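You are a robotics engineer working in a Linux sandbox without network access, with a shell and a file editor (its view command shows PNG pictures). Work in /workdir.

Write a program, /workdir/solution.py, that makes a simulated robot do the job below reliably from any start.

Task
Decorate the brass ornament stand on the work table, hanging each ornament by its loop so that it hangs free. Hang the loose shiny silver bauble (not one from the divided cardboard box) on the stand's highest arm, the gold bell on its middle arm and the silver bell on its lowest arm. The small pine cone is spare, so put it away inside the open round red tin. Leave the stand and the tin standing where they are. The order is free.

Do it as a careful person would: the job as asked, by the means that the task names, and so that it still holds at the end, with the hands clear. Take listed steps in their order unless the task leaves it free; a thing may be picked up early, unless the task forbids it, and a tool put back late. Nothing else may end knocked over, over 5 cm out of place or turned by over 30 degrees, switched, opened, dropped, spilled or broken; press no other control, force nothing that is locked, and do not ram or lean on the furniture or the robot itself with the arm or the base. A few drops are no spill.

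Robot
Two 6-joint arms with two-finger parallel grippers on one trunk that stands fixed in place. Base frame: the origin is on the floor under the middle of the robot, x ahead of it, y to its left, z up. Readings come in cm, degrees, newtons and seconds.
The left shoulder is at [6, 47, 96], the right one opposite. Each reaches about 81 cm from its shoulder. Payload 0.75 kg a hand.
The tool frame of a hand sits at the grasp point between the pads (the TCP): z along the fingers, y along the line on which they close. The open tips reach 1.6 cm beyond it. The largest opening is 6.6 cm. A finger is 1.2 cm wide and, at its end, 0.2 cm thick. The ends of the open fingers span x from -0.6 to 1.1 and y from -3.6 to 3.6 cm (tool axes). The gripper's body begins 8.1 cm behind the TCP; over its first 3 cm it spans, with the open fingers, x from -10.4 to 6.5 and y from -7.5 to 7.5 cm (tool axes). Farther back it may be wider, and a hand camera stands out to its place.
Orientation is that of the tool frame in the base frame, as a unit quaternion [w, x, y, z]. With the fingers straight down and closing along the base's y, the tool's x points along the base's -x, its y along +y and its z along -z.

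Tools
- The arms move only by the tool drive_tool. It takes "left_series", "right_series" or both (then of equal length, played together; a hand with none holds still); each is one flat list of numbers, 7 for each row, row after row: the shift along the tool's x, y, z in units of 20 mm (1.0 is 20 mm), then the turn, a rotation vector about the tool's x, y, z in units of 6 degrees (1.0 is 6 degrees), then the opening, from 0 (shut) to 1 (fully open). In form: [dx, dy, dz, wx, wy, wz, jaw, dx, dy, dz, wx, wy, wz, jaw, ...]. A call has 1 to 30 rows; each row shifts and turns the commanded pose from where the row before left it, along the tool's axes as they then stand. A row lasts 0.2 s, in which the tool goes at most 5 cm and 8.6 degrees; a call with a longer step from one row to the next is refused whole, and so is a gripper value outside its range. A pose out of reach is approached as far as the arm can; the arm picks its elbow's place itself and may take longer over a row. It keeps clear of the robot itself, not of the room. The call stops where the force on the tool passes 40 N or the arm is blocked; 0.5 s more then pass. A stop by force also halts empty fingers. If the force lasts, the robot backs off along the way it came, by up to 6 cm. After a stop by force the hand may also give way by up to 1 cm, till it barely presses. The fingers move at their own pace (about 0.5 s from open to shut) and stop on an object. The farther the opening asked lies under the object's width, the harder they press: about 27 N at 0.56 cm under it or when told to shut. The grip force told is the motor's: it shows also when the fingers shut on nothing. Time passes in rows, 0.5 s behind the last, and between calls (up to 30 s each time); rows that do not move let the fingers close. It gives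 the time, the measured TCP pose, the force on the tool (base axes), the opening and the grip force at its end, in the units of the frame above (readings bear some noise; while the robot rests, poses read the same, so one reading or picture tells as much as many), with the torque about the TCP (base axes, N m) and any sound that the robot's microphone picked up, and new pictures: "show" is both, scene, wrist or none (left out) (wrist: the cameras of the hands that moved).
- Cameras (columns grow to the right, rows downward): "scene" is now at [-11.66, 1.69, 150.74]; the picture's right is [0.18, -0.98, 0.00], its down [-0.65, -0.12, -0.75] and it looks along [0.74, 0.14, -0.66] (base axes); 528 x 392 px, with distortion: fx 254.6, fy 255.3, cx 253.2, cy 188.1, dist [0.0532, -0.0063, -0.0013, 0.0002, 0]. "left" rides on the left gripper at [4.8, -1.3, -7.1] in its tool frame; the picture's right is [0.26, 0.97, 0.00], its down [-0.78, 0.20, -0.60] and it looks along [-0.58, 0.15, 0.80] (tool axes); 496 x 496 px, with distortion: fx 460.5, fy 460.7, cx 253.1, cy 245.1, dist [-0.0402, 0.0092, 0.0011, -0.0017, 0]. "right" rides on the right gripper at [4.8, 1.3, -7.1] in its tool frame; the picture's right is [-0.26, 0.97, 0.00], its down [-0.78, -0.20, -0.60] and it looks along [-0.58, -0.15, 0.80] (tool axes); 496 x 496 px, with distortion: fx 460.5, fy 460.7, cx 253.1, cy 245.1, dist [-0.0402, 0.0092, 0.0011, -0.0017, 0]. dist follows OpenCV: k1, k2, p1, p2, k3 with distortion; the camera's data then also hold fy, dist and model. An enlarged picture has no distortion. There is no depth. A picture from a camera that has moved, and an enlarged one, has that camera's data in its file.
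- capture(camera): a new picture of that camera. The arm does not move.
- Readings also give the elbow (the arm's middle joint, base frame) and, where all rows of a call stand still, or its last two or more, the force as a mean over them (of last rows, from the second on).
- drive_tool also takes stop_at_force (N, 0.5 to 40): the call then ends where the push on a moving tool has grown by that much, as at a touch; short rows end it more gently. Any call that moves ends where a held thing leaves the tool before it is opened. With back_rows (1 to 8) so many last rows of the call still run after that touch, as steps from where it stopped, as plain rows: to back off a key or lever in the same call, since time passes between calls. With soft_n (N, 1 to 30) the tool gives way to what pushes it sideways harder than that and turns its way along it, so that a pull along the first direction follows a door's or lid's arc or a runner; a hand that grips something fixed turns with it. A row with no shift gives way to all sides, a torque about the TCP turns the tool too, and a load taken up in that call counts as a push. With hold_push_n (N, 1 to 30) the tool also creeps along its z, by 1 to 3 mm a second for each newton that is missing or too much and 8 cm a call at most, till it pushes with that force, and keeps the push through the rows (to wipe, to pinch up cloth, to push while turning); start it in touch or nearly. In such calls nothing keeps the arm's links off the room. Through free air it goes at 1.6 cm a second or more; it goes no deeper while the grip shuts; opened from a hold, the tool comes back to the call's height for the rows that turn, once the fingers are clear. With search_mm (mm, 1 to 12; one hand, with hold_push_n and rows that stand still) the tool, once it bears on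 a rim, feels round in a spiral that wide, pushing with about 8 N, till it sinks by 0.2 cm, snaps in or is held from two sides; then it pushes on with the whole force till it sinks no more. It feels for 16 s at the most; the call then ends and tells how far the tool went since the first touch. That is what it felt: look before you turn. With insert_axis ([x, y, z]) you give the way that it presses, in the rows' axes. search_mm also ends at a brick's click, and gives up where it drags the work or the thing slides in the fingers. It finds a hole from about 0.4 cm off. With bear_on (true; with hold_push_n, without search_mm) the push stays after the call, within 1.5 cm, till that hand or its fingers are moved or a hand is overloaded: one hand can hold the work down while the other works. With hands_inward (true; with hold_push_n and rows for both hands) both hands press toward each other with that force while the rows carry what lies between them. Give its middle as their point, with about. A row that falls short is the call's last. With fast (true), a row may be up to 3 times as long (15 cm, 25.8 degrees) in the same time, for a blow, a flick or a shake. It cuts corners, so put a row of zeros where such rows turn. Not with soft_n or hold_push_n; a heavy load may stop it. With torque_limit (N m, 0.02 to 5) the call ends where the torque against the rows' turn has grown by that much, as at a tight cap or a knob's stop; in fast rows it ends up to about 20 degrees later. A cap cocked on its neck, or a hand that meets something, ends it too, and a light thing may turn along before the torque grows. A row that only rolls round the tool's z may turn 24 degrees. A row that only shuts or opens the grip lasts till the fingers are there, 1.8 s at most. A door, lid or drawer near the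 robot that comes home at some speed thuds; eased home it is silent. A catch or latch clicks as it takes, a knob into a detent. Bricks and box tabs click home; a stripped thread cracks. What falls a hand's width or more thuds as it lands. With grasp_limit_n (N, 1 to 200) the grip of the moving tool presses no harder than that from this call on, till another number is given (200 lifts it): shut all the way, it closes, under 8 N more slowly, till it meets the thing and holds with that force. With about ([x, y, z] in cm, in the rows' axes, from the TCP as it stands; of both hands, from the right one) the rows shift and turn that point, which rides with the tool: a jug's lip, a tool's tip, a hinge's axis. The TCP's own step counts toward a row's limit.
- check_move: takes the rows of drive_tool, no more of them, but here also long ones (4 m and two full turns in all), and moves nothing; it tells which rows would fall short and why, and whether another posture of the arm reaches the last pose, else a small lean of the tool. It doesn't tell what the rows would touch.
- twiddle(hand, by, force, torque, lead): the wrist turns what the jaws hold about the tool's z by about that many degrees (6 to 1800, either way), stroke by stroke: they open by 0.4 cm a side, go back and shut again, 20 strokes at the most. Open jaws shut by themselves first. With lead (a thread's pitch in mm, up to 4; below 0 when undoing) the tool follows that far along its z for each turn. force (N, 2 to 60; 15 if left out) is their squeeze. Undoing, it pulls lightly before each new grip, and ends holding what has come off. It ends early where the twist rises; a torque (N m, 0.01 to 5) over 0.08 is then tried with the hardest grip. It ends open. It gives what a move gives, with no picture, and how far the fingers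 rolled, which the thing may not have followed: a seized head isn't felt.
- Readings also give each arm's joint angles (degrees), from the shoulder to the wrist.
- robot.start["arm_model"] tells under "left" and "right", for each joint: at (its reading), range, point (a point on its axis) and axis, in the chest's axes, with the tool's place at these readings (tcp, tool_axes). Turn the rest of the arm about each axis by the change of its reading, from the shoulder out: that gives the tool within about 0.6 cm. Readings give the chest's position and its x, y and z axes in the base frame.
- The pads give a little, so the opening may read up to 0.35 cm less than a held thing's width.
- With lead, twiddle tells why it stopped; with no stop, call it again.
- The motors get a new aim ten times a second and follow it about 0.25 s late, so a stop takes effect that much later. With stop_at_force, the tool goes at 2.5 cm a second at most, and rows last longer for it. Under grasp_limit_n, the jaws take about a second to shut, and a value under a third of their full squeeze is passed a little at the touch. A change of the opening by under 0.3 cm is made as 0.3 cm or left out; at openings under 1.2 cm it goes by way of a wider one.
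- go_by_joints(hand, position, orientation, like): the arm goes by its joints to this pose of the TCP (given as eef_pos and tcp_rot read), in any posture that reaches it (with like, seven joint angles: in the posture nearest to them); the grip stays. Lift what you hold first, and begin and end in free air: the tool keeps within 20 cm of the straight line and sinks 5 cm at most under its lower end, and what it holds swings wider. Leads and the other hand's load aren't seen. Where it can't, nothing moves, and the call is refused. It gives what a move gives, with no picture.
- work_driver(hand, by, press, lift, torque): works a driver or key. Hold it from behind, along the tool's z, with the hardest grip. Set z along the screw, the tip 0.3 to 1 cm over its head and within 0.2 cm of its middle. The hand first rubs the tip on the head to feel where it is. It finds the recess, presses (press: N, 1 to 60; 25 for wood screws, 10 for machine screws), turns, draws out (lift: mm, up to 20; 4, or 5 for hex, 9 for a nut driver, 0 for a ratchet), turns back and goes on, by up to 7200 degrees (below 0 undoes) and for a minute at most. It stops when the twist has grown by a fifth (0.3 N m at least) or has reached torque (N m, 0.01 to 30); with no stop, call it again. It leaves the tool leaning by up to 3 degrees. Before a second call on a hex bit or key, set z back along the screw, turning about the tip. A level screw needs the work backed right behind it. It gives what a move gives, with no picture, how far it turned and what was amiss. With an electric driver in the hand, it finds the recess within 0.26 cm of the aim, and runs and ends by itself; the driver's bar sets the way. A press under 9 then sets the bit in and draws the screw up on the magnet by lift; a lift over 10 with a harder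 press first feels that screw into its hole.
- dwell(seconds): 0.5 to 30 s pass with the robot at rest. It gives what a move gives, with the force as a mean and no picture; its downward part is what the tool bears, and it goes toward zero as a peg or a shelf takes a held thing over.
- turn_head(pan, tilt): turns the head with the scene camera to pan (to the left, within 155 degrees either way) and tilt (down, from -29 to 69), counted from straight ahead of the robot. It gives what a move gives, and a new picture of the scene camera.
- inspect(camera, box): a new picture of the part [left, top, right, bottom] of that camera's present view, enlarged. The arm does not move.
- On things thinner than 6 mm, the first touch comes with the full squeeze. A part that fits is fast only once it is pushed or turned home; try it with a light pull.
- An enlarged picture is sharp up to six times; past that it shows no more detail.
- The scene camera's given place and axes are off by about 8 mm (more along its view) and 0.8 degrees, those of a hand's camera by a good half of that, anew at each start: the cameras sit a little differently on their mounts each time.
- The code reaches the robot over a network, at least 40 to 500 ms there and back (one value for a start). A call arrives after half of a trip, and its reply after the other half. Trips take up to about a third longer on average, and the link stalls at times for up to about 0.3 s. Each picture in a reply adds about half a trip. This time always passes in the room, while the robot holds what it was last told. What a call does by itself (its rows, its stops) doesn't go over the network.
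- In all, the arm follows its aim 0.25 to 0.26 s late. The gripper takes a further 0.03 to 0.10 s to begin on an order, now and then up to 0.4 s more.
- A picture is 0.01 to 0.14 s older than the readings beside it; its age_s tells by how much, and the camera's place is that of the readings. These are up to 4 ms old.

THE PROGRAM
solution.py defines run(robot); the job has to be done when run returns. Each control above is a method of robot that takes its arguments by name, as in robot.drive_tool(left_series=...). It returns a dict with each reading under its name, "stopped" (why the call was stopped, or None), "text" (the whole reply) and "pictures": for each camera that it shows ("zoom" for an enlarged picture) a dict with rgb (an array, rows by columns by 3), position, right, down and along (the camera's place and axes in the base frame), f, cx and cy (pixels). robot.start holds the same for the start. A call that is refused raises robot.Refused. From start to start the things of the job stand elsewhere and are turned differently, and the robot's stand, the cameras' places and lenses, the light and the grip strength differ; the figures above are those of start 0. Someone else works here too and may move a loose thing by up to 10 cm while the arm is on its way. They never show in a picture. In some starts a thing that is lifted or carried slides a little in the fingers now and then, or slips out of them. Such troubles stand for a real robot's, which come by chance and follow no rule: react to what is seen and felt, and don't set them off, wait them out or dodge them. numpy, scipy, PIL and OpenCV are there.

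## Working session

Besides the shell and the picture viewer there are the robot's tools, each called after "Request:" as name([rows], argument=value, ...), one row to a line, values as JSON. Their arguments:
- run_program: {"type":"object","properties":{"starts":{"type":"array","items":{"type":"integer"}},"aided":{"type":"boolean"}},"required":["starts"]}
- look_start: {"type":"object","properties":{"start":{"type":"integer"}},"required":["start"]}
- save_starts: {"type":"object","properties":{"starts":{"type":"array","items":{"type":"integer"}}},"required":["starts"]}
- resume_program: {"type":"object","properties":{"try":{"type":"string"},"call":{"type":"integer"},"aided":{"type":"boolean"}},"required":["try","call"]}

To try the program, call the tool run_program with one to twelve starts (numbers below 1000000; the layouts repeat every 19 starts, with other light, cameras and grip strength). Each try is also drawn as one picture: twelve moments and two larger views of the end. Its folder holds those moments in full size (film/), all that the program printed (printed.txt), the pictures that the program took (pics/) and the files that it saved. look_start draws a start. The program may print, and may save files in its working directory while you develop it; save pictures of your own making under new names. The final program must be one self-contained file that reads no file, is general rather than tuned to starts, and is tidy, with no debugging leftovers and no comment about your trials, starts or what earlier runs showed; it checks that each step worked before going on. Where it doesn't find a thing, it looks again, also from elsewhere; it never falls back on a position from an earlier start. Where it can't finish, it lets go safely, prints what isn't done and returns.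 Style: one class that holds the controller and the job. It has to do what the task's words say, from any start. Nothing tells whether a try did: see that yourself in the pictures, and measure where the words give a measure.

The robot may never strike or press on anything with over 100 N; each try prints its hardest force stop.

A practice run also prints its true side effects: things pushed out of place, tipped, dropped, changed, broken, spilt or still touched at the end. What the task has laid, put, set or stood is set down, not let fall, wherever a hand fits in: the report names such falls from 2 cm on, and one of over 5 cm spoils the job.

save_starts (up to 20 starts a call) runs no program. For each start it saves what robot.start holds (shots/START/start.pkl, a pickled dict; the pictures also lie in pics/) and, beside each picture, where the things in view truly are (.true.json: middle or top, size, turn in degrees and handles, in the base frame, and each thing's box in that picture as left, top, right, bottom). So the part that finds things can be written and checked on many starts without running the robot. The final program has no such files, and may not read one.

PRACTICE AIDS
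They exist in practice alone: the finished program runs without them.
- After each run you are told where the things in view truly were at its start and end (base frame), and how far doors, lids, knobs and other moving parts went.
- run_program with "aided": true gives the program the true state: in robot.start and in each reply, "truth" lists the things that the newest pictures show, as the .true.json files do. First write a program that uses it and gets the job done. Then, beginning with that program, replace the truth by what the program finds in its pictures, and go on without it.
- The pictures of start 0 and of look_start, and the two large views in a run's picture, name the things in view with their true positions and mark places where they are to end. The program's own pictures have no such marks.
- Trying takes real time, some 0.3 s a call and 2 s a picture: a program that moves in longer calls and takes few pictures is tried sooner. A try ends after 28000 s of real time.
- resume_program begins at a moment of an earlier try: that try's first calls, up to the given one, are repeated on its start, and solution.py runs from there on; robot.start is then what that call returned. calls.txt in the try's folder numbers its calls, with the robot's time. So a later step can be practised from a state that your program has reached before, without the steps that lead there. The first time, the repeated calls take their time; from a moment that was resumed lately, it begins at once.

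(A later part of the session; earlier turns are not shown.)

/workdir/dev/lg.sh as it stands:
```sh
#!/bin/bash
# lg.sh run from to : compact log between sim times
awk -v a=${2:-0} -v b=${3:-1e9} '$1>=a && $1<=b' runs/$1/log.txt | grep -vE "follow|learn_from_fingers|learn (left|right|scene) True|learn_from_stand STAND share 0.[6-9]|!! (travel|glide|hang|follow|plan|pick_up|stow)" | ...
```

```bash
cd /workdir; F="confirm|surveyed|jaw|watch"; W=180 dev/lg.sh 012_start39 80 175 | grep -vE "$F" | head -24; echo; W=180 dev/lg.sh 012_start42 140 330 | grep -vE "confirm (TIN|BELL|CONE)|jaw|watch|find_hang" | head -24
```

```text
81.1 c26 handle gold bell
81.1 c26 plan gold bell left True cost 12.0 | pick head -42 pitch 37 | goal head -54 pitch 33 tilt 10 yaw 39 q [21 59 61 62 18 -81] [26 38 67 49 30 -56] cpu 0.4
91.7 c28 27 go_and_see BELL 0.73 w0.64 s1.00 n 1 at [69.23 18.59 75.76] axis [-0.04 0 1]
91.7 c28 plan gold bell left True cost 11.7 | pick head -42 pitch 36 | goal head -54 pitch 33 tilt 10 yaw 39 q [21 59 62 66 18 -85] [26 38 67 49 30 -56] cpu 0.3
105.9 c31 pick_up left gold bell
105.9 c32 28 pick_up BELL 0.70 w0.78 s0.79 n 1 d [-0 -0.1 0.1 -1.3 0.5 0.9]
108.2 c34 29 pick_up BELL 0.70 w0.79 s0.82 n 1 d [-0.1 0 -0 0.3 0.4 -0.2]
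118.2 c37 hang left gold bell
123.0 c41 32 measure_grip BELL 0.60 w0.49 s0.64 n 2 d [0.2 0.3 0.2 0.7 1.1 -0.7]
123.0 c41 grip True change [-0.22 0.33 -0.14 0.49 1.42 -0.15] loop in arm [13.68 -0.16 0.73]
123.0 c41 !! handle its place is out of reach with this grip
126.4 c42 put_back left gold bell
129.9 c43 set_down left gold bell
133.7 c44 let_go left gold bell
154.3 c53 handle gold bell
154.3 c53 plan gold bell left True cost 12.7 | pick head -43 pitch 33 | goal head -38 pitch 34 tilt 0 yaw 30 q [19 58 66 82 19 -103] [30 33 75 23 16 -32] cpu 0.5
167.3 c56 39 go_and_see BELL 0.69 w0.74 s1.00 n 1 at [69 18.3 75.68] axis [-0 0.01 1]
167.3 c56 plan gold bell left True cost 11.2 | pick head -41 pitch 38 | goal head -54 pitch 33 tilt 10 yaw 39 q [21 59 61 59 18 -75] [26 38 67 49 30 -56] cpu 0.4

140.0 c34 pick_up left gold bell
140.0 c35 29 pick_up BELL 0.66 w0.71 s0.79 n 1 d [-0.1 0.4 0.3 -0.1 -0.5 -0.9]
143.0 c37 30 pick_up BELL 0.69 w0.71 s0.79 n 1 d [-0 0 -0 0.1 0.2 -0.1]
154.2 c40 hang left gold bell
159.7 c44 33 measure_grip BELL 0.58 w0.69 s0.70 n 2 d [0.3 -0.3 0.1 0.4 -0.8 0.6]
159.7 c44 grip True change [-0.38 0.06 0.24 -1.04 -0.09 0.31] loop in arm [13.63 -0.36 0.52]
167.7 c47 35 measure_grip BELL 0.67 w0.57 s0.73 n 1 d [-0.1 0.9 -0.1 -3.8 2.1 2.2]
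167.7 c47 grip True change [0.68 0.55 -0.71 0.68 -2.26 -4.25] loop in arm [8.84 0.22 0.12]
171.9 c48 let_go left gold bell
192.8 c57 39 confirm BAUBLE 0.70 w0.51 s1.00 n 1 at [71.67 22.95 78.99] axis [0.65 0.65 -0.39]
192.8 c57 surveyed [('tin', 'err 0.3'), ('gold bell', 'done'), ('silver bauble', 'err 0.4'), ('silver bell', 'err 0.2'), ('pine cone', 'err 0.3')]
192.8 c57 handle silver bauble
192.8 c57 plan silver bauble left True cost 10.4 | pick head -4 pitch 41 | goal head -82 pitch -37 tilt 10 yaw 10 q [24 58 59 -44 22 70] [27 50 83 142 95 156] cpu 0.4
206.3 c59 42 go_and_see BAUBLE 0.81 w0.77 s1.00 n 1 at [71.39 23.01 78.71] axis [0.65 0.65 -0.38]
206.3 c59 plan silver bauble left True cost 10.3 | pick head -1 pitch 49 | goal head -78 pitch -31 tilt 14 yaw 10 q [24 61 51 -26 34 -116] [26 46 87 140 89 -18] cpu 0.3
222.3 c62 pick_up left silver bauble
222.3 c63 43 pick_up BAUBLE 0.66 w0.00 s0.49 n 1 d [-0.1 -0 -0 -0 0 -0]
225.4 c65 44 pick_up BAUBLE 0.42 w0.00 s0.70 n 1 d [-0.2 -0.5 -0 0.1 -0.1 -0.1]
228.1 c67 45 pick_up BAUBLE 0.66 w0.00 s0.49 n 1 d [0.2 0.5 -0.2 -0 -0 -0]
231.0 c69 46 pick_up BAUBLE 0.32 w0.11 s0.72 n 1 d [-0.2 -0.4 -0.2 -0.1 0.1 0.1]
231.0 c69 !! handle the silver bauble is not where it was
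249.9 c77 49 confirm BAUBLE 0.71 w0.51 s1.00 n 1 at [71.63 22.95 78.99] axis [0.65 0.65 -0.39]
249.9 c77 surveyed [('tin', 'err 0.3'), ('silver bauble', 'err 0.2'), ('silver bell', 'err 0.1'), ('pine cone', 'err 0.2')]
249.9 c77 handle silver bauble
```

```bash
cd /workdir; F="confirm|surveyed|jaw|watch|find_hang"; t=$(grep "handle silver bell" runs/012_start43/log.txt | head -1| awk '{print $1}'); W=150 dev/lg.sh 012_start43 $t 450 | grep -vE "$F" | head -48
```

```text
240.9 c84 handle silver bell
240.9 c84 plan silver bell left True cost 6.1 | pick head -86 pitch 38 | goal head -16 pitch 38 tilt 0 yaw 30 q [52 51 77 76 28 -105] [62 45 63 -57 43
251.5 c86 56 go_and_see BELL 0.71 w0.81 s1.00 n 1 at [39.4 -7.29 76.25] axis [-0.01 0.01 1]
251.5 c86 plan silver bell left True cost 6.1 | pick head -37 pitch 29 | goal head -8 pitch 30 tilt 0 yaw -10 q [68 51 84 -119 27 132] [65 49 62 -71 5
270.1 c90 pick_up left silver bell
270.1 c91 57 pick_up BELL 0.72 w0.86 s0.78 n 1 d [-0.1 -0.1 0 0.2 -0.5 -0.9]
274.1 c94 58 pick_up BELL 0.73 w0.78 s0.82 n 1 d [0.1 -0.1 -0 -0.4 -0.5 -0.6]
283.7 c97 hang left silver bell
287.3 c100 61 measure_grip BELL 0.63 w0.55 s0.76 n 1 d [-0.6 0.9 -0.1 1.5 -0.1 0.7]
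287.3 c100 grip True change [0.45 0.77 -0.56 -1.42 0.07 0.89] loop in arm [13.98 -0.94 0.01]
290.1 c102 63 measure_grip BELL 0.62 w0.53 s0.77 n 1 d [-0.2 -0.2 0.1 -0.9 0.5 -0.8]
290.1 c102 grip True change [-0.02 -0.15 -0.11 1.15 0.2 -0.46] loop in arm [13.78 0.03 0.53]
296.1 c105 65 measure_grip BELL 0.61 w0.47 s0.72 n 1 d [0 0.4 -0.1 0.1 -0 1.3]
296.1 c105 66 measure_grip BELL 0.61 w0.46 s0.71 n 1 d [0 0.4 -0.1 0.2 0 1.3]
296.1 c105 grip False change [0 0 0 0 0 -0] loop in arm [7.34 0.06 0.39]
301.1 c107 68 measure_grip BELL 0.63 w0.51 s0.75 n 1 d [-0.1 0.2 -0 0.5 0.1 0.1]
301.1 c107 grip True change [0.07 0.1 -0.08 -0.31 0.25 0.39] loop in arm [13.47 -0.14 0.4]
305.5 c109 70 measure_grip BELL 0.63 w0.45 s0.70 n 1 d [0.1 0.2 -0.1 -1.2 -0.6 1.6]
305.5 c109 71 measure_grip BELL 0.63 w0.44 s0.70 n 1 d [0.1 0.2 -0.1 -1.2 -0.6 1.5]
305.5 c109 grip False change [0 0 0 -0 -0 -0] loop in arm [7.32 0.03 0.32]
310.3 c111 73 measure_grip BELL 0.60 w0.63 s0.79 n 1 d [0.2 -0.3 0.1 -0 0.6 0.4]
310.3 c111 grip True change [-0.22 -0.24 0.19 -0.24 0.59 -0.4] loop in arm [13.39 0.42 0.51]
316.7 c114 75 measure_grip BELL 0.60 w0.46 s0.72 n 1 d [-0.1 0.6 -0.2 0.2 -0.3 -0.3]
316.7 c114 76 measure_grip BELL 0.62 w0.44 s0.74 n 1 d [-0.1 0.4 -0.1 -0.8 1.1 0.7]
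316.7 c114 grip False change [0 0 0 0 -0 -0] loop in arm [7.22 -0 0.4]
321.4 c115 !! handle the loop does not go onto the arm
323.3 c116 put_back left silver bell
326.0 c117 set_down left silver bell
329.8 c118 let_go left silver bell
353.1 c128 handle silver bell
353.1 c128 plan silver bell left True cost 6.4 | pick head -38 pitch 29 | goal head -8 pitch 30 tilt 0 yaw -10 q [67 52 83 -120 27 132] [65 49 62 -71 
363.1 c129 TRUTH silver bell [39.3 -7.6 76] -> [42 -12.1 76] [0 0 1]
364.6 c131 81 go_and_see BELL 0.36 w0.21 s0.91 n 1 at [40.64 -11.89 76.35] axis [-0.02 0.01 1]
364.6 c131 !! handle the silver bell is not where it was
373.8 c137 86 search BELL 0.73 w0.82 s1.00 n 1 scene spots 101 at [42.66 -12.23 76.08] axis [-0.01 -0 1] tint [-0.32 0.04 0.01]
373.8 c137 handle silver bell
373.8 c137 plan silver bell right True cost 11.0 | pick head 140 pitch 70 | goal head 22 pitch 70 tilt 0 yaw -20 q [34 45 73 25 71 67] [48 39 60 -6 66
387.5 c139 87 go_and_see BELL 0.75 w0.85 s1.00 n 1 at [42.66 -12.13 76.07] axis [-0.01 0 1]
387.5 c139 plan silver bell right True cost 10.9 | pick head 153 pitch 65 | goal head 14 pitch 64 tilt 0 yaw 0 q [33 51 64 26 82 55] [50 37 66 -15 60 
403.7 c142 pick_up right silver bell
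405.9 c144 88 pick_up BELL 0.57 w0.81 s1.00 n 1 d [0 -0.1 -0.1 0.4 1 -0.4]
409.8 c147 89 pick_up BELL 0.54 w0.72 s1.00 n 1 d [-0 0 -0 -0.1 0 -0]
418.2 c150 hang right silver bell
435.9 c155 92 measure_grip BELL 0.65 w0.63 s0.72 n 1 d [-0.1 -0.4 -1.4 0.1 1.7 11.2]
435.9 c155 grip True change [-0.67 0.39 1.18 5.12 -1.68 -9.94] loop in arm [13.67 0.36 -1.02]
438.3 c157 94 measure_grip BELL 0.64 w0.59 s0.66 n 1 d [-0.2 -0.3 -0 -1.8 -0.1 7.2]
438.3 c157 grip True change [-0.22 0.18 -0.07 1.61 -0.32 -7.23] loop in arm [13.8 0.16 0.41]
445.3 c160 96 measure_grip BELL 0.73 w0.57 s0.69 n 1 d [0.1 0 -0 0.6 -0.8 -0.4]
```

```bash
cd /workdir; wc -l src/*.py; cat dev/build.sh; cat src/p1_base.py src/p2_shapes.py src/p3_arm.py
```

```text
   91 src/p1_base.py
  107 src/p2_shapes.py
  124 src/p3_arm.py
  359 src/p4_vis.py
  325 src/p5_job.py
  127 src/p6_find.py
  401 src/p7_job.py
 1534 total
#!/bin/bash
cd /workdir; cat src/p[1-7]*.py > solution.py; for f in "$@"; do cat dev/$f.py >> solution.py; done; python3 -m py_compile solution.py; wc -l solution.py
"""Hangs three ornaments on the brass stand and puts the spare pine cone into the tin.

Things are found by fitting their outlines to pictures. Pictures of the stand and of the fingers also
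calibrate the arms and cameras. One hand carries, while the other hand's camera watches the loop.
Lengths are in cm, angles in radians, and poses are 4 x 4 frames in the robot's base frame.
"""
from itertools import product
from types import SimpleNamespace as Data

import cv2
import numpy as np
from numpy.linalg import inv, norm
from scipy.spatial.transform import Rotation

X, Y, Z = np.eye(3)
DEGREE = np.pi / 180


def altered(data, **changes):
    return Data(**{**vars(data), **changes})


# ---------------------------------------------------------------- frames

def unit(vector):
    return vector / norm(vector, axis=-1, keepdims=True)


def frame(place=(0, 0, 0), spin=(0, 0, 0)):
    """Frames from places and rotation vectors."""
    place, spin = np.broadcast_arrays(np.asarray(place, float), np.asarray(spin, float))
    pose = np.zeros(place.shape[:-1] + (4, 4))
    pose[..., :3, :3] = Rotation.from_rotvec(np.array(spin).reshape(-1, 3)).as_matrix().reshape(place.shape + (3,))
    pose[..., :3, 3], pose[..., 3, 3] = place, 1
    return pose


def from_axes(place, *axes):
    pose = frame(place)
    pose[..., :3, :3] = np.stack(axes, -1)
    return pose


def about(axis, angle):
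    return frame(spin=np.multiply.outer(angle, axis))


def around(pivot, spin):
    return frame(pivot, spin) @ frame(-pivot)


def place_of(pose):
    return pose[..., :3, 3]


def spin_of(pose):
    return Rotation.from_matrix(pose[..., :3, :3]).as_rotvec()


def apply(pose, points):
    return points @ np.swapaxes(pose[..., :3, :3], -1, -2) + place_of(pose)


def difference(pose, other, anchor):
    """The shift of an anchor point and the turn that lead from the other pose to this one."""
    return np.r_[apply(pose, anchor) - apply(other, anchor), spin_of(pose @ inv(other))]


def spread(shift, turn):
    """Six deviations from those of a shift (cm) and a turn (degrees)."""
    return np.r_[np.broadcast_to(shift, 3), np.broadcast_to(turn, 3) * DEGREE]


def grid(*ranges):
    return np.array(list(product(*ranges)), float).T


def circle(count):
    angle = np.arange(count) * 2 * np.pi / count
    return np.column_stack([np.cos(angle), np.sin(angle), 0 * angle])


def balls(centres, radius):
    centres = np.reshape(centres, (-1, 3))
    return np.column_stack([centres, np.broadcast_to(radius, len(centres))])


def carried(pose, spheres):
    return balls(apply(pose, spheres[:, :3]), spheres[:, 3])


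# ---------------------------------------------------------------- the things

TABLE_HEIGHT = 76.0
LOOP_RADIUS, WIRE_RADIUS = 1.88, 0.08
ROD_RADIUS, ROD_LENGTH, ROD_TIP = 0.25, 10.0, np.array([10.8, 0, 0.8])
ARMS = {'highest': frame(33 * Z), 'middle': frame(26 * Z, -65 * DEGREE * Z), 'lowest': frame(20 * Z, 65 * DEGREE * Z)}
RING = circle(48)[:, [0, 2, 1]]
LEANS = np.vstack([frame(spin=tilt * circle(1 + int(105 * np.sin(tilt)))) for tilt in np.arange(0, np.pi, 0.06)])


def make_shape(profile, middle, size, solid=None, creases=(), rods=(), loop=None, ball=None, pitch=0.25, **more):
    """A turned body (radius and height pairs, from the foot up) with straight rods, a wire loop or a ball.

    All of it lies within `size` of the height `middle` on its axis; `solid` holds spheres that stand for it."""
    points, tangents, radii = [np.zeros((0, 3))], [np.zeros((0, 3))], [np.zeros(0)]
    for start, end, radius, gap in rods:
        count = max(2, round(norm(end - start) / gap))
        points.append(start + np.outer((np.arange(count) + 0.5) / count, end - start))
        tangents.append(np.tile(unit(end - start), (count, 1)))
        radii.append(np.full(count, radius))
    if loop:
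        points.append(loop * Z + LOOP_RADIUS * RING)
        tangents.append(np.cross(RING, Y))
        radii.append(np.full(len(RING), WIRE_RADIUS))
    return Data(profile=np.array(profile, float), middle=middle * Z, size=size, solid=solid, creases=creases, loop=loop,
                ball=ball, pitch=pitch, leans=LEANS if ball else frame()[None],
                wires=(np.vstack(points), np.vstack(tangents), np.concatenate(radii)), **more)


def make_stand():
    rods = [(3.3 * Z, 35.9 * Z, 0.55, 1.0)]
    solid = [balls(np.linspace(3 * Z, 38 * Z, 24), 0.9), balls(6.5 * circle(18) + 0.2 * Z, 1.1),
             balls(3.6 * circle(7) - 0.5 * Z, 2.3)]
    for arm in ARMS.values():
        root, bend, tip = apply(arm, np.array([0.9 * X, ROD_LENGTH * X, ROD_TIP]))
        rods += [(root, bend, ROD_RADIUS, 0.5), (bend, tip, ROD_RADIUS, 0.3)]
        solid.append(balls([*np.linspace(root, bend, 8), tip], 0.45))
    profile = [(0, 0), (7.5, 0), (7.5, 0.8), (1.6, 1.8), (0.55, 3), (0, 3.01), (0, 36.09), (0.55, 36.1), (1, 37.1),
               (0, 38.5)]
    boxes = Data(frames=np.array([frame(19 * Z)] + [arm @ frame(5.4 * X) for arm in ARMS.values()]),
                 halves=np.array([19 * Z] + [5.4 * X] * 3), radii=np.array([0.5, 0.15, 0.15, 0.15]))
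    return make_shape(profile, 20, 22, np.vstack(solid), (2,), rods, pitch=0.5, density=11, boxes=boxes,
                      rests=[about(Z, np.arange(0, 360, 6) * DEGREE)])


def make_fingers(opening):
    """The edges of both fingertips that a hand's camera sees, in the tool frame."""
    inner, outer = np.array([-0.17, opening / 2, 1.6]), np.array([0.82, opening / 2, 1.6])
    ridge = outer + 0.16 * Y
    edges = [(inner, outer, 0.06), (inner, inner + [-1.21, 0.33, -3.5], 0.15), (ridge, ridge + [0.41, 0.85, -2], 0.08)]
    return make_shape([(0, 0), (0, 0.01)], 1.0, 4.5,
                      rods=[(a * side, b * side, 0, gap) for a, b, gap in edges for side in ([1, 1, 1], [1, -1, 1])])


def upright(count):
    return about(Z, np.arange(count) * np.pi / count)


def lying(height, tilt, rolls):
    roll, heading = grid(rolls, np.arange(0, 360, 22.5)) * DEGREE
    return frame(height * Z) @ about(Z, heading) @ about(X, tilt * DEGREE) @ about(Z, roll)


def grasps(height, depth, opening, pitches, rolls, best_pitch, cost=0):
    """Tool poses in a thing's own frame, with costs, that hold it at a height on its axis, `depth` behind the TCP."""
    bearing, pitch, roll = grid(range(0, 360, 12), pitches, rolls)
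    poses = (frame(height * Z) @ about(Z, bearing * DEGREE) @ about(Y, (90 + pitch) * DEGREE)
             @ about(Z, roll * DEGREE) @ frame([-0.25, 0, depth]))
    return Data(poses=poses, costs=cost + ((pitch - best_pitch) / 45) ** 2, opening=opening)


STAND = make_stand()
BELL = make_shape([(0, 0), (2.8, 0), (2.06, 1.44), (1.82, 2.6), (1.59, 3.97), (1.09, 5.05), (0, 5.5)], 4.0, 5.5,
                  balls([0.6 * Z, 3.5 * Z], [2.8, 2.0]), (5,), loop=7.24, density=18, widths=(2.4, 5.2),
                  rests=[upright(8), lying(2.72, 102, (0, 45, 90, 135))],
                  grasps=[grasps(3.15, 0.4, 6.6, range(-50, 66, 8), (0, 180), 25),
                          grasps(3.15, -0.7, 5.2, range(-62, 71, 6), (0, 180), 25, 4),
                          grasps(3.15, -0.7, 5.8, range(-62, 71, 6), (-25, -13, 13, 25, 155, 167, 193, 205), 25, 12)])
BAUBLE = make_shape([(0, 2.9), (0.57, 2.9), (0.57, 3.72), (0, 3.72)], 0, 7.0, balls(0 * Z, 3.0), (2,), loop=5.6,
                    ball=3.0, density=18, widths=(4.8, 6.3), rests=[lying(3.0, 113, (0,)), lying(3.0, 103, (45, 90, 135))],
                    grasps=[grasps(0, 0.4, 6.6, range(-60, 61, 10), range(0, 360, 15), 0),
                            grasps(0, -0.7, 6.6, range(-75, 66, 10), range(0, 360, 10), 0, 5)])
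CONE = make_shape([(0, 0), (1, 0), (2, 1), (2.25, 2.2), (2, 3.7), (1.2, 5.2), (0.5, 6.2), (0, 6.2)], 4.0, 6.0,
                  balls([2.2 * Z, 4.4 * Z], [2.5, 1.8]), loop=8.0, density=6, widths=(2.4, 5.6),
                  rests=[upright(8), lying(2.7, 100, (0, 60, 120))],
                  grasps=[grasps(3.7, -0.6, 6.6, range(-60, 81, 10), (0, 180), 40),
                          grasps(3.0, -0.8, 6.0, range(-60, 81, 7), (-30, -15, 0, 15, 30, 150, 165, 180, 195, 210), 40, 6)])
TIN = make_shape([(0, 0), (5.05, 0), (5.05, 5.45), (0, 5.45)], 2.75, 6.0,
                 balls([5.1 * circle(40) + height * Z for height in (2.8, 5.3)], 0.15), (2,), pitch=0.4, density=12,
                 rests=[upright(1)])

# A thing's name, shape and arm, and the least and most that it is brighter, warmer and greener than the table.
THINGS = [('tin', TIN, None, [-3, 0.1, -2], [-0.4, 2, -0.22]),
          ('gold bell', BELL, 'middle', [-1.3, 0.2, -0.03], [0.3, 1.2, 0.4]),
          ('silver bauble', BAUBLE, 'highest', [-0.8, -0.6, -0.15], [0.6, 0.12, 0.12]),
          ('silver bell', BELL, 'lowest', [-0.68, -0.5, -0.1], [0.5, 0.2, 0.1]),
          ('pine cone', CONE, None, [-1.8, -0.3, -0.16], [-0.62, 0.2, 0.08])]


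def solid_loop(shape):
    return balls(shape.loop * Z + LOOP_RADIUS * RING[::4], 0.3) if shape.loop else np.zeros((0, 4))


def solid_of(shape):
    return np.vstack([shape.solid, solid_loop(shape)])


# ---------------------------------------------------------------- the arms

OTHER = {'left': 'right', 'right': 'left'}
SIDE = {'left': -1, 'right': 1}
UPPER_ARM, FOREARM, HAND_LENGTH, FULL_OPENING = np.array([5.95, 0, 30]), 30.0, 20.0, 6.6
UPPER_ARM_SLANT = np.arctan2(UPPER_ARM[0], UPPER_ARM[2])
LOWEST, HIGHEST = np.radians([[-170, -98, 20, -168, 10, -168], [170, 68.5, 160, 168, 120, 168]])
EASY, PARKED = np.radians([[-170, -98, 45, -168, 18, -168], [-25, -25, 85, 0, 95, 0]])
TRUNK = balls(np.linspace([4, -60, 74], [4, 60, 74], 13), 14)
FINGERS = slice(6, 14)


def shoulder(hand):
    return np.array([6.0, -47.0 * SIDE[hand], 96.0])


def links(hand, joints):
    """The frames of the upper arm, the forearm and the tool."""
    angles = np.moveaxis(joints * [SIDE[hand], 1, 1, SIDE[hand], 1, SIDE[hand]], -1, 0)
    upper = frame(shoulder(hand)) @ about(Z, angles[0]) @ about(Y, angles[1])
    fore = upper @ frame(UPPER_ARM) @ about(Y, angles[2])
    wrist = fore @ frame(FOREARM * Z) @ about(Z, angles[3]) @ about(Y, angles[4]) @ about(Z, angles[5])
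    return upper, fore, wrist @ frame(HAND_LENGTH * Z)


def solve(hand, tool):
    """The joint angles for tool poses, elbow up; out of reach, the elbow comes out straight."""
    wrist = apply(tool, -HAND_LENGTH * Z) - shoulder(hand)
    span, upper = norm(wrist, axis=-1), norm(UPPER_ARM)
    bend = np.arccos(np.clip((span ** 2 - upper ** 2 - FOREARM ** 2) / (2 * upper * FOREARM), -1, 1))
    waist = np.arctan2(wrist[..., 1], wrist[..., 0])
    lean = np.arccos(wrist[..., 2] / span) - np.arctan2(FOREARM * np.sin(bend), upper + FOREARM * np.cos(bend))
    rest = about(Y, -lean - bend) @ about(Z, -waist) @ tool
    return np.stack([SIDE[hand] * waist, lean - UPPER_ARM_SLANT, bend + UPPER_ARM_SLANT,
                     SIDE[hand] * np.arctan2(rest[..., 1, 2], rest[..., 0, 2]),
                     np.arccos(np.clip(rest[..., 2, 2], -1, 1)),
                     SIDE[hand] * np.arctan2(rest[..., 2, 1], -rest[..., 2, 0])], -1)


def strain(joints):
    """A cost that grows towards the ends of the joints' ranges and is infinite beyond them. A stretched elbow costs
    too, since the joints' friction then reads as a large force."""
    room = np.minimum(joints - LOWEST, HIGHEST - joints) / (15 * DEGREE)
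    stretch = np.maximum(58 - joints[..., 2] / DEGREE, 0) / 15
    return np.where((room > 0).all(-1), 2 * (np.maximum(1 - room, 0) ** 2).sum(-1) + 2 * stretch ** 2, np.inf)


def straight_way(hand, start, goal, shares):
    """Postures between two others in which the wrist turns evenly while the TCP keeps near the straight line."""
    path, (first, last) = start + shares * (goal - start), place_of(links(hand, np.array([start, goal]))[2])
    for _ in range(8):
        tools = links(hand, path)[2]
        shifted = frame(0.5 * (first + shares * (last - first) - place_of(tools))) @ tools
        path[:, :3] = solve(hand, shifted)[:, :3]
    return path


def lag(hand, joints):
    """How far the joints rest beyond their command, by weight and friction, after falling and after rising angles."""
    upper, fore, tool = links(hand, joints)
    levers = np.array([upper[:3, :3] @ unit(UPPER_ARM), fore[:3, 2], tool[:3, 2]]) @ np.cross(upper[:3, 1], Z)
    return np.radians([[0.15, levers @ [1.76, 1.94, 0.75] - 1.01, levers @ [0, 0.75, 0.07] + 0.05, 0.2, 0.35, 0.2],
                       [-0.15, levers @ [0.57, 0.17, 0.2] - 0.72, levers @ [0, 0.49, 0.07] - 0.65, -0.2, -0.2, -0.2]])


def arm_boxes(hand, joints, opening, load=()):
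    """An arm as rounded boxes (frames, half sizes, radii), with spheres in the tool frame as its load."""
    upper, fore, tool = links(hand, joints)
    parts = [([0, 0, -10.3], [3, 7.5, 2.2], 0), ([-6.6, 0, -11], [4.6, 2.6, 3], 0), ([0, 0, -17.5], [3.2, 3.2, 5.5], 0),
             ([4.35, 1.3 * SIDE[hand], -8.9], [2.35, 2, 2.1], 0)]
    for (near, far), side in product([(0, 1.5), (1.5, 3.2), (3.2, 5.5), (5.5, 9.7)], (-1, 1)):
        depth = 0.25 * near + 0.75 * far
        low = np.array([-0.17 - 0.345 * depth, opening / 2 + 0.095 * near, 1.6 - far])
        high = np.array([0.82 + 0.205 * depth, opening / 2 + min(0.16 + 0.425 * depth, 2.6), 1.6 - near])
        parts.append(((low + high) / 2 * [1, side, 1], (high - low) / 2, 0))
    parts += [(sphere[:3], [0, 0, 0], sphere[3]) for sphere in load]
    centres, halves, radii = zip(*parts)
    limbs = np.stack([upper @ frame(0.75 * UPPER_ARM, UPPER_ARM_SLANT * Y), fore @ frame(FOREARM / 2 * Z)], -3)
    return Data(frames=np.concatenate([limbs, tool[..., None, :, :] @ frame(centres)], -3),
                halves=np.vstack([7.5 * Z, 15 * Z, halves]), radii=np.r_[4.5, 4, radii])


def arm_balls(hand, joints):
    """Generous spheres round an arm, for the other one to keep away from."""
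    upper, fore, tool = links(hand, joints)
    hand_points = np.array([[0, 0, -15], [0, 5, -10], [0, -5, -10], [-7, 0, -11], [4, 0, -9], [0, 0, -2]])
    return balls(np.vstack([np.linspace(place_of(upper), place_of(fore), 4), apply(tool, hand_points),
                            np.linspace(place_of(fore), apply(fore, FOREARM * Z), 5)[1:]]), 7.5)


def clearance(boxes, spheres, floor):
    """The least distance from an arm's boxes to the spheres and the table top, which the fingers may come closer to."""
    axes, places = boxes.frames[..., :3, :3].astype(np.float32), place_of(boxes.frames).astype(np.float32)
    outside = np.abs(spheres[:, :3].astype(np.float32) @ axes - places[..., None, :] @ axes)
    outside = np.maximum(outside - boxes.halves[:, None].astype(np.float32), 0)
    gaps = np.sqrt(np.einsum('...i,...i', outside, outside)) - spheres[:, 3].astype(np.float32)
    heights = places[..., 2] - (np.abs(axes[..., 2, :]) * boxes.halves).sum(-1) - floor
    heights[..., FINGERS] += np.minimum(2 * heights[..., FINGERS] - 0.9, 1.3)
    return (np.minimum(gaps.min(-1), heights) - boxes.radii).min(-1)


def hidden(eyes, points, boxes):
    """Whether one of the boxes lies between an eye and a point."""
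    back, halves = inv(boxes.frames), boxes.halves + boxes.radii[:, None] + 0.15
    start, end = (np.einsum('bij,...j->...bi', back[:, :3, :3], ends) + place_of(back) for ends in (eyes, points))
    low, high = ((side * halves - start) / (end - start + 1e-9) for side in (-1, 1))
    enter, leave = np.minimum(low, high).max(-1), np.maximum(low, high).min(-1)
    return ((enter < leave) & (enter > 0) & (enter < 1)).any(-1)


def cubes(spheres):
    return Data(frames=frame(spheres[:, :3]), halves=0 * spheres[:, :3], radii=spheres[:, 3])


def joined(*sets):
    return Data(**{key: np.concatenate([vars(boxes)[key] for boxes in sets]) for key in vars(sets[0])})


def resampled(path, lengths, shares):
    """The rows of a path at shares of its length; `lengths` are those of its legs."""
    travelled = np.r_[0, np.cumsum(lengths + 1e-9)]
    return np.column_stack([np.interp(shares * travelled[-1], travelled, column) for column in path.T])
```

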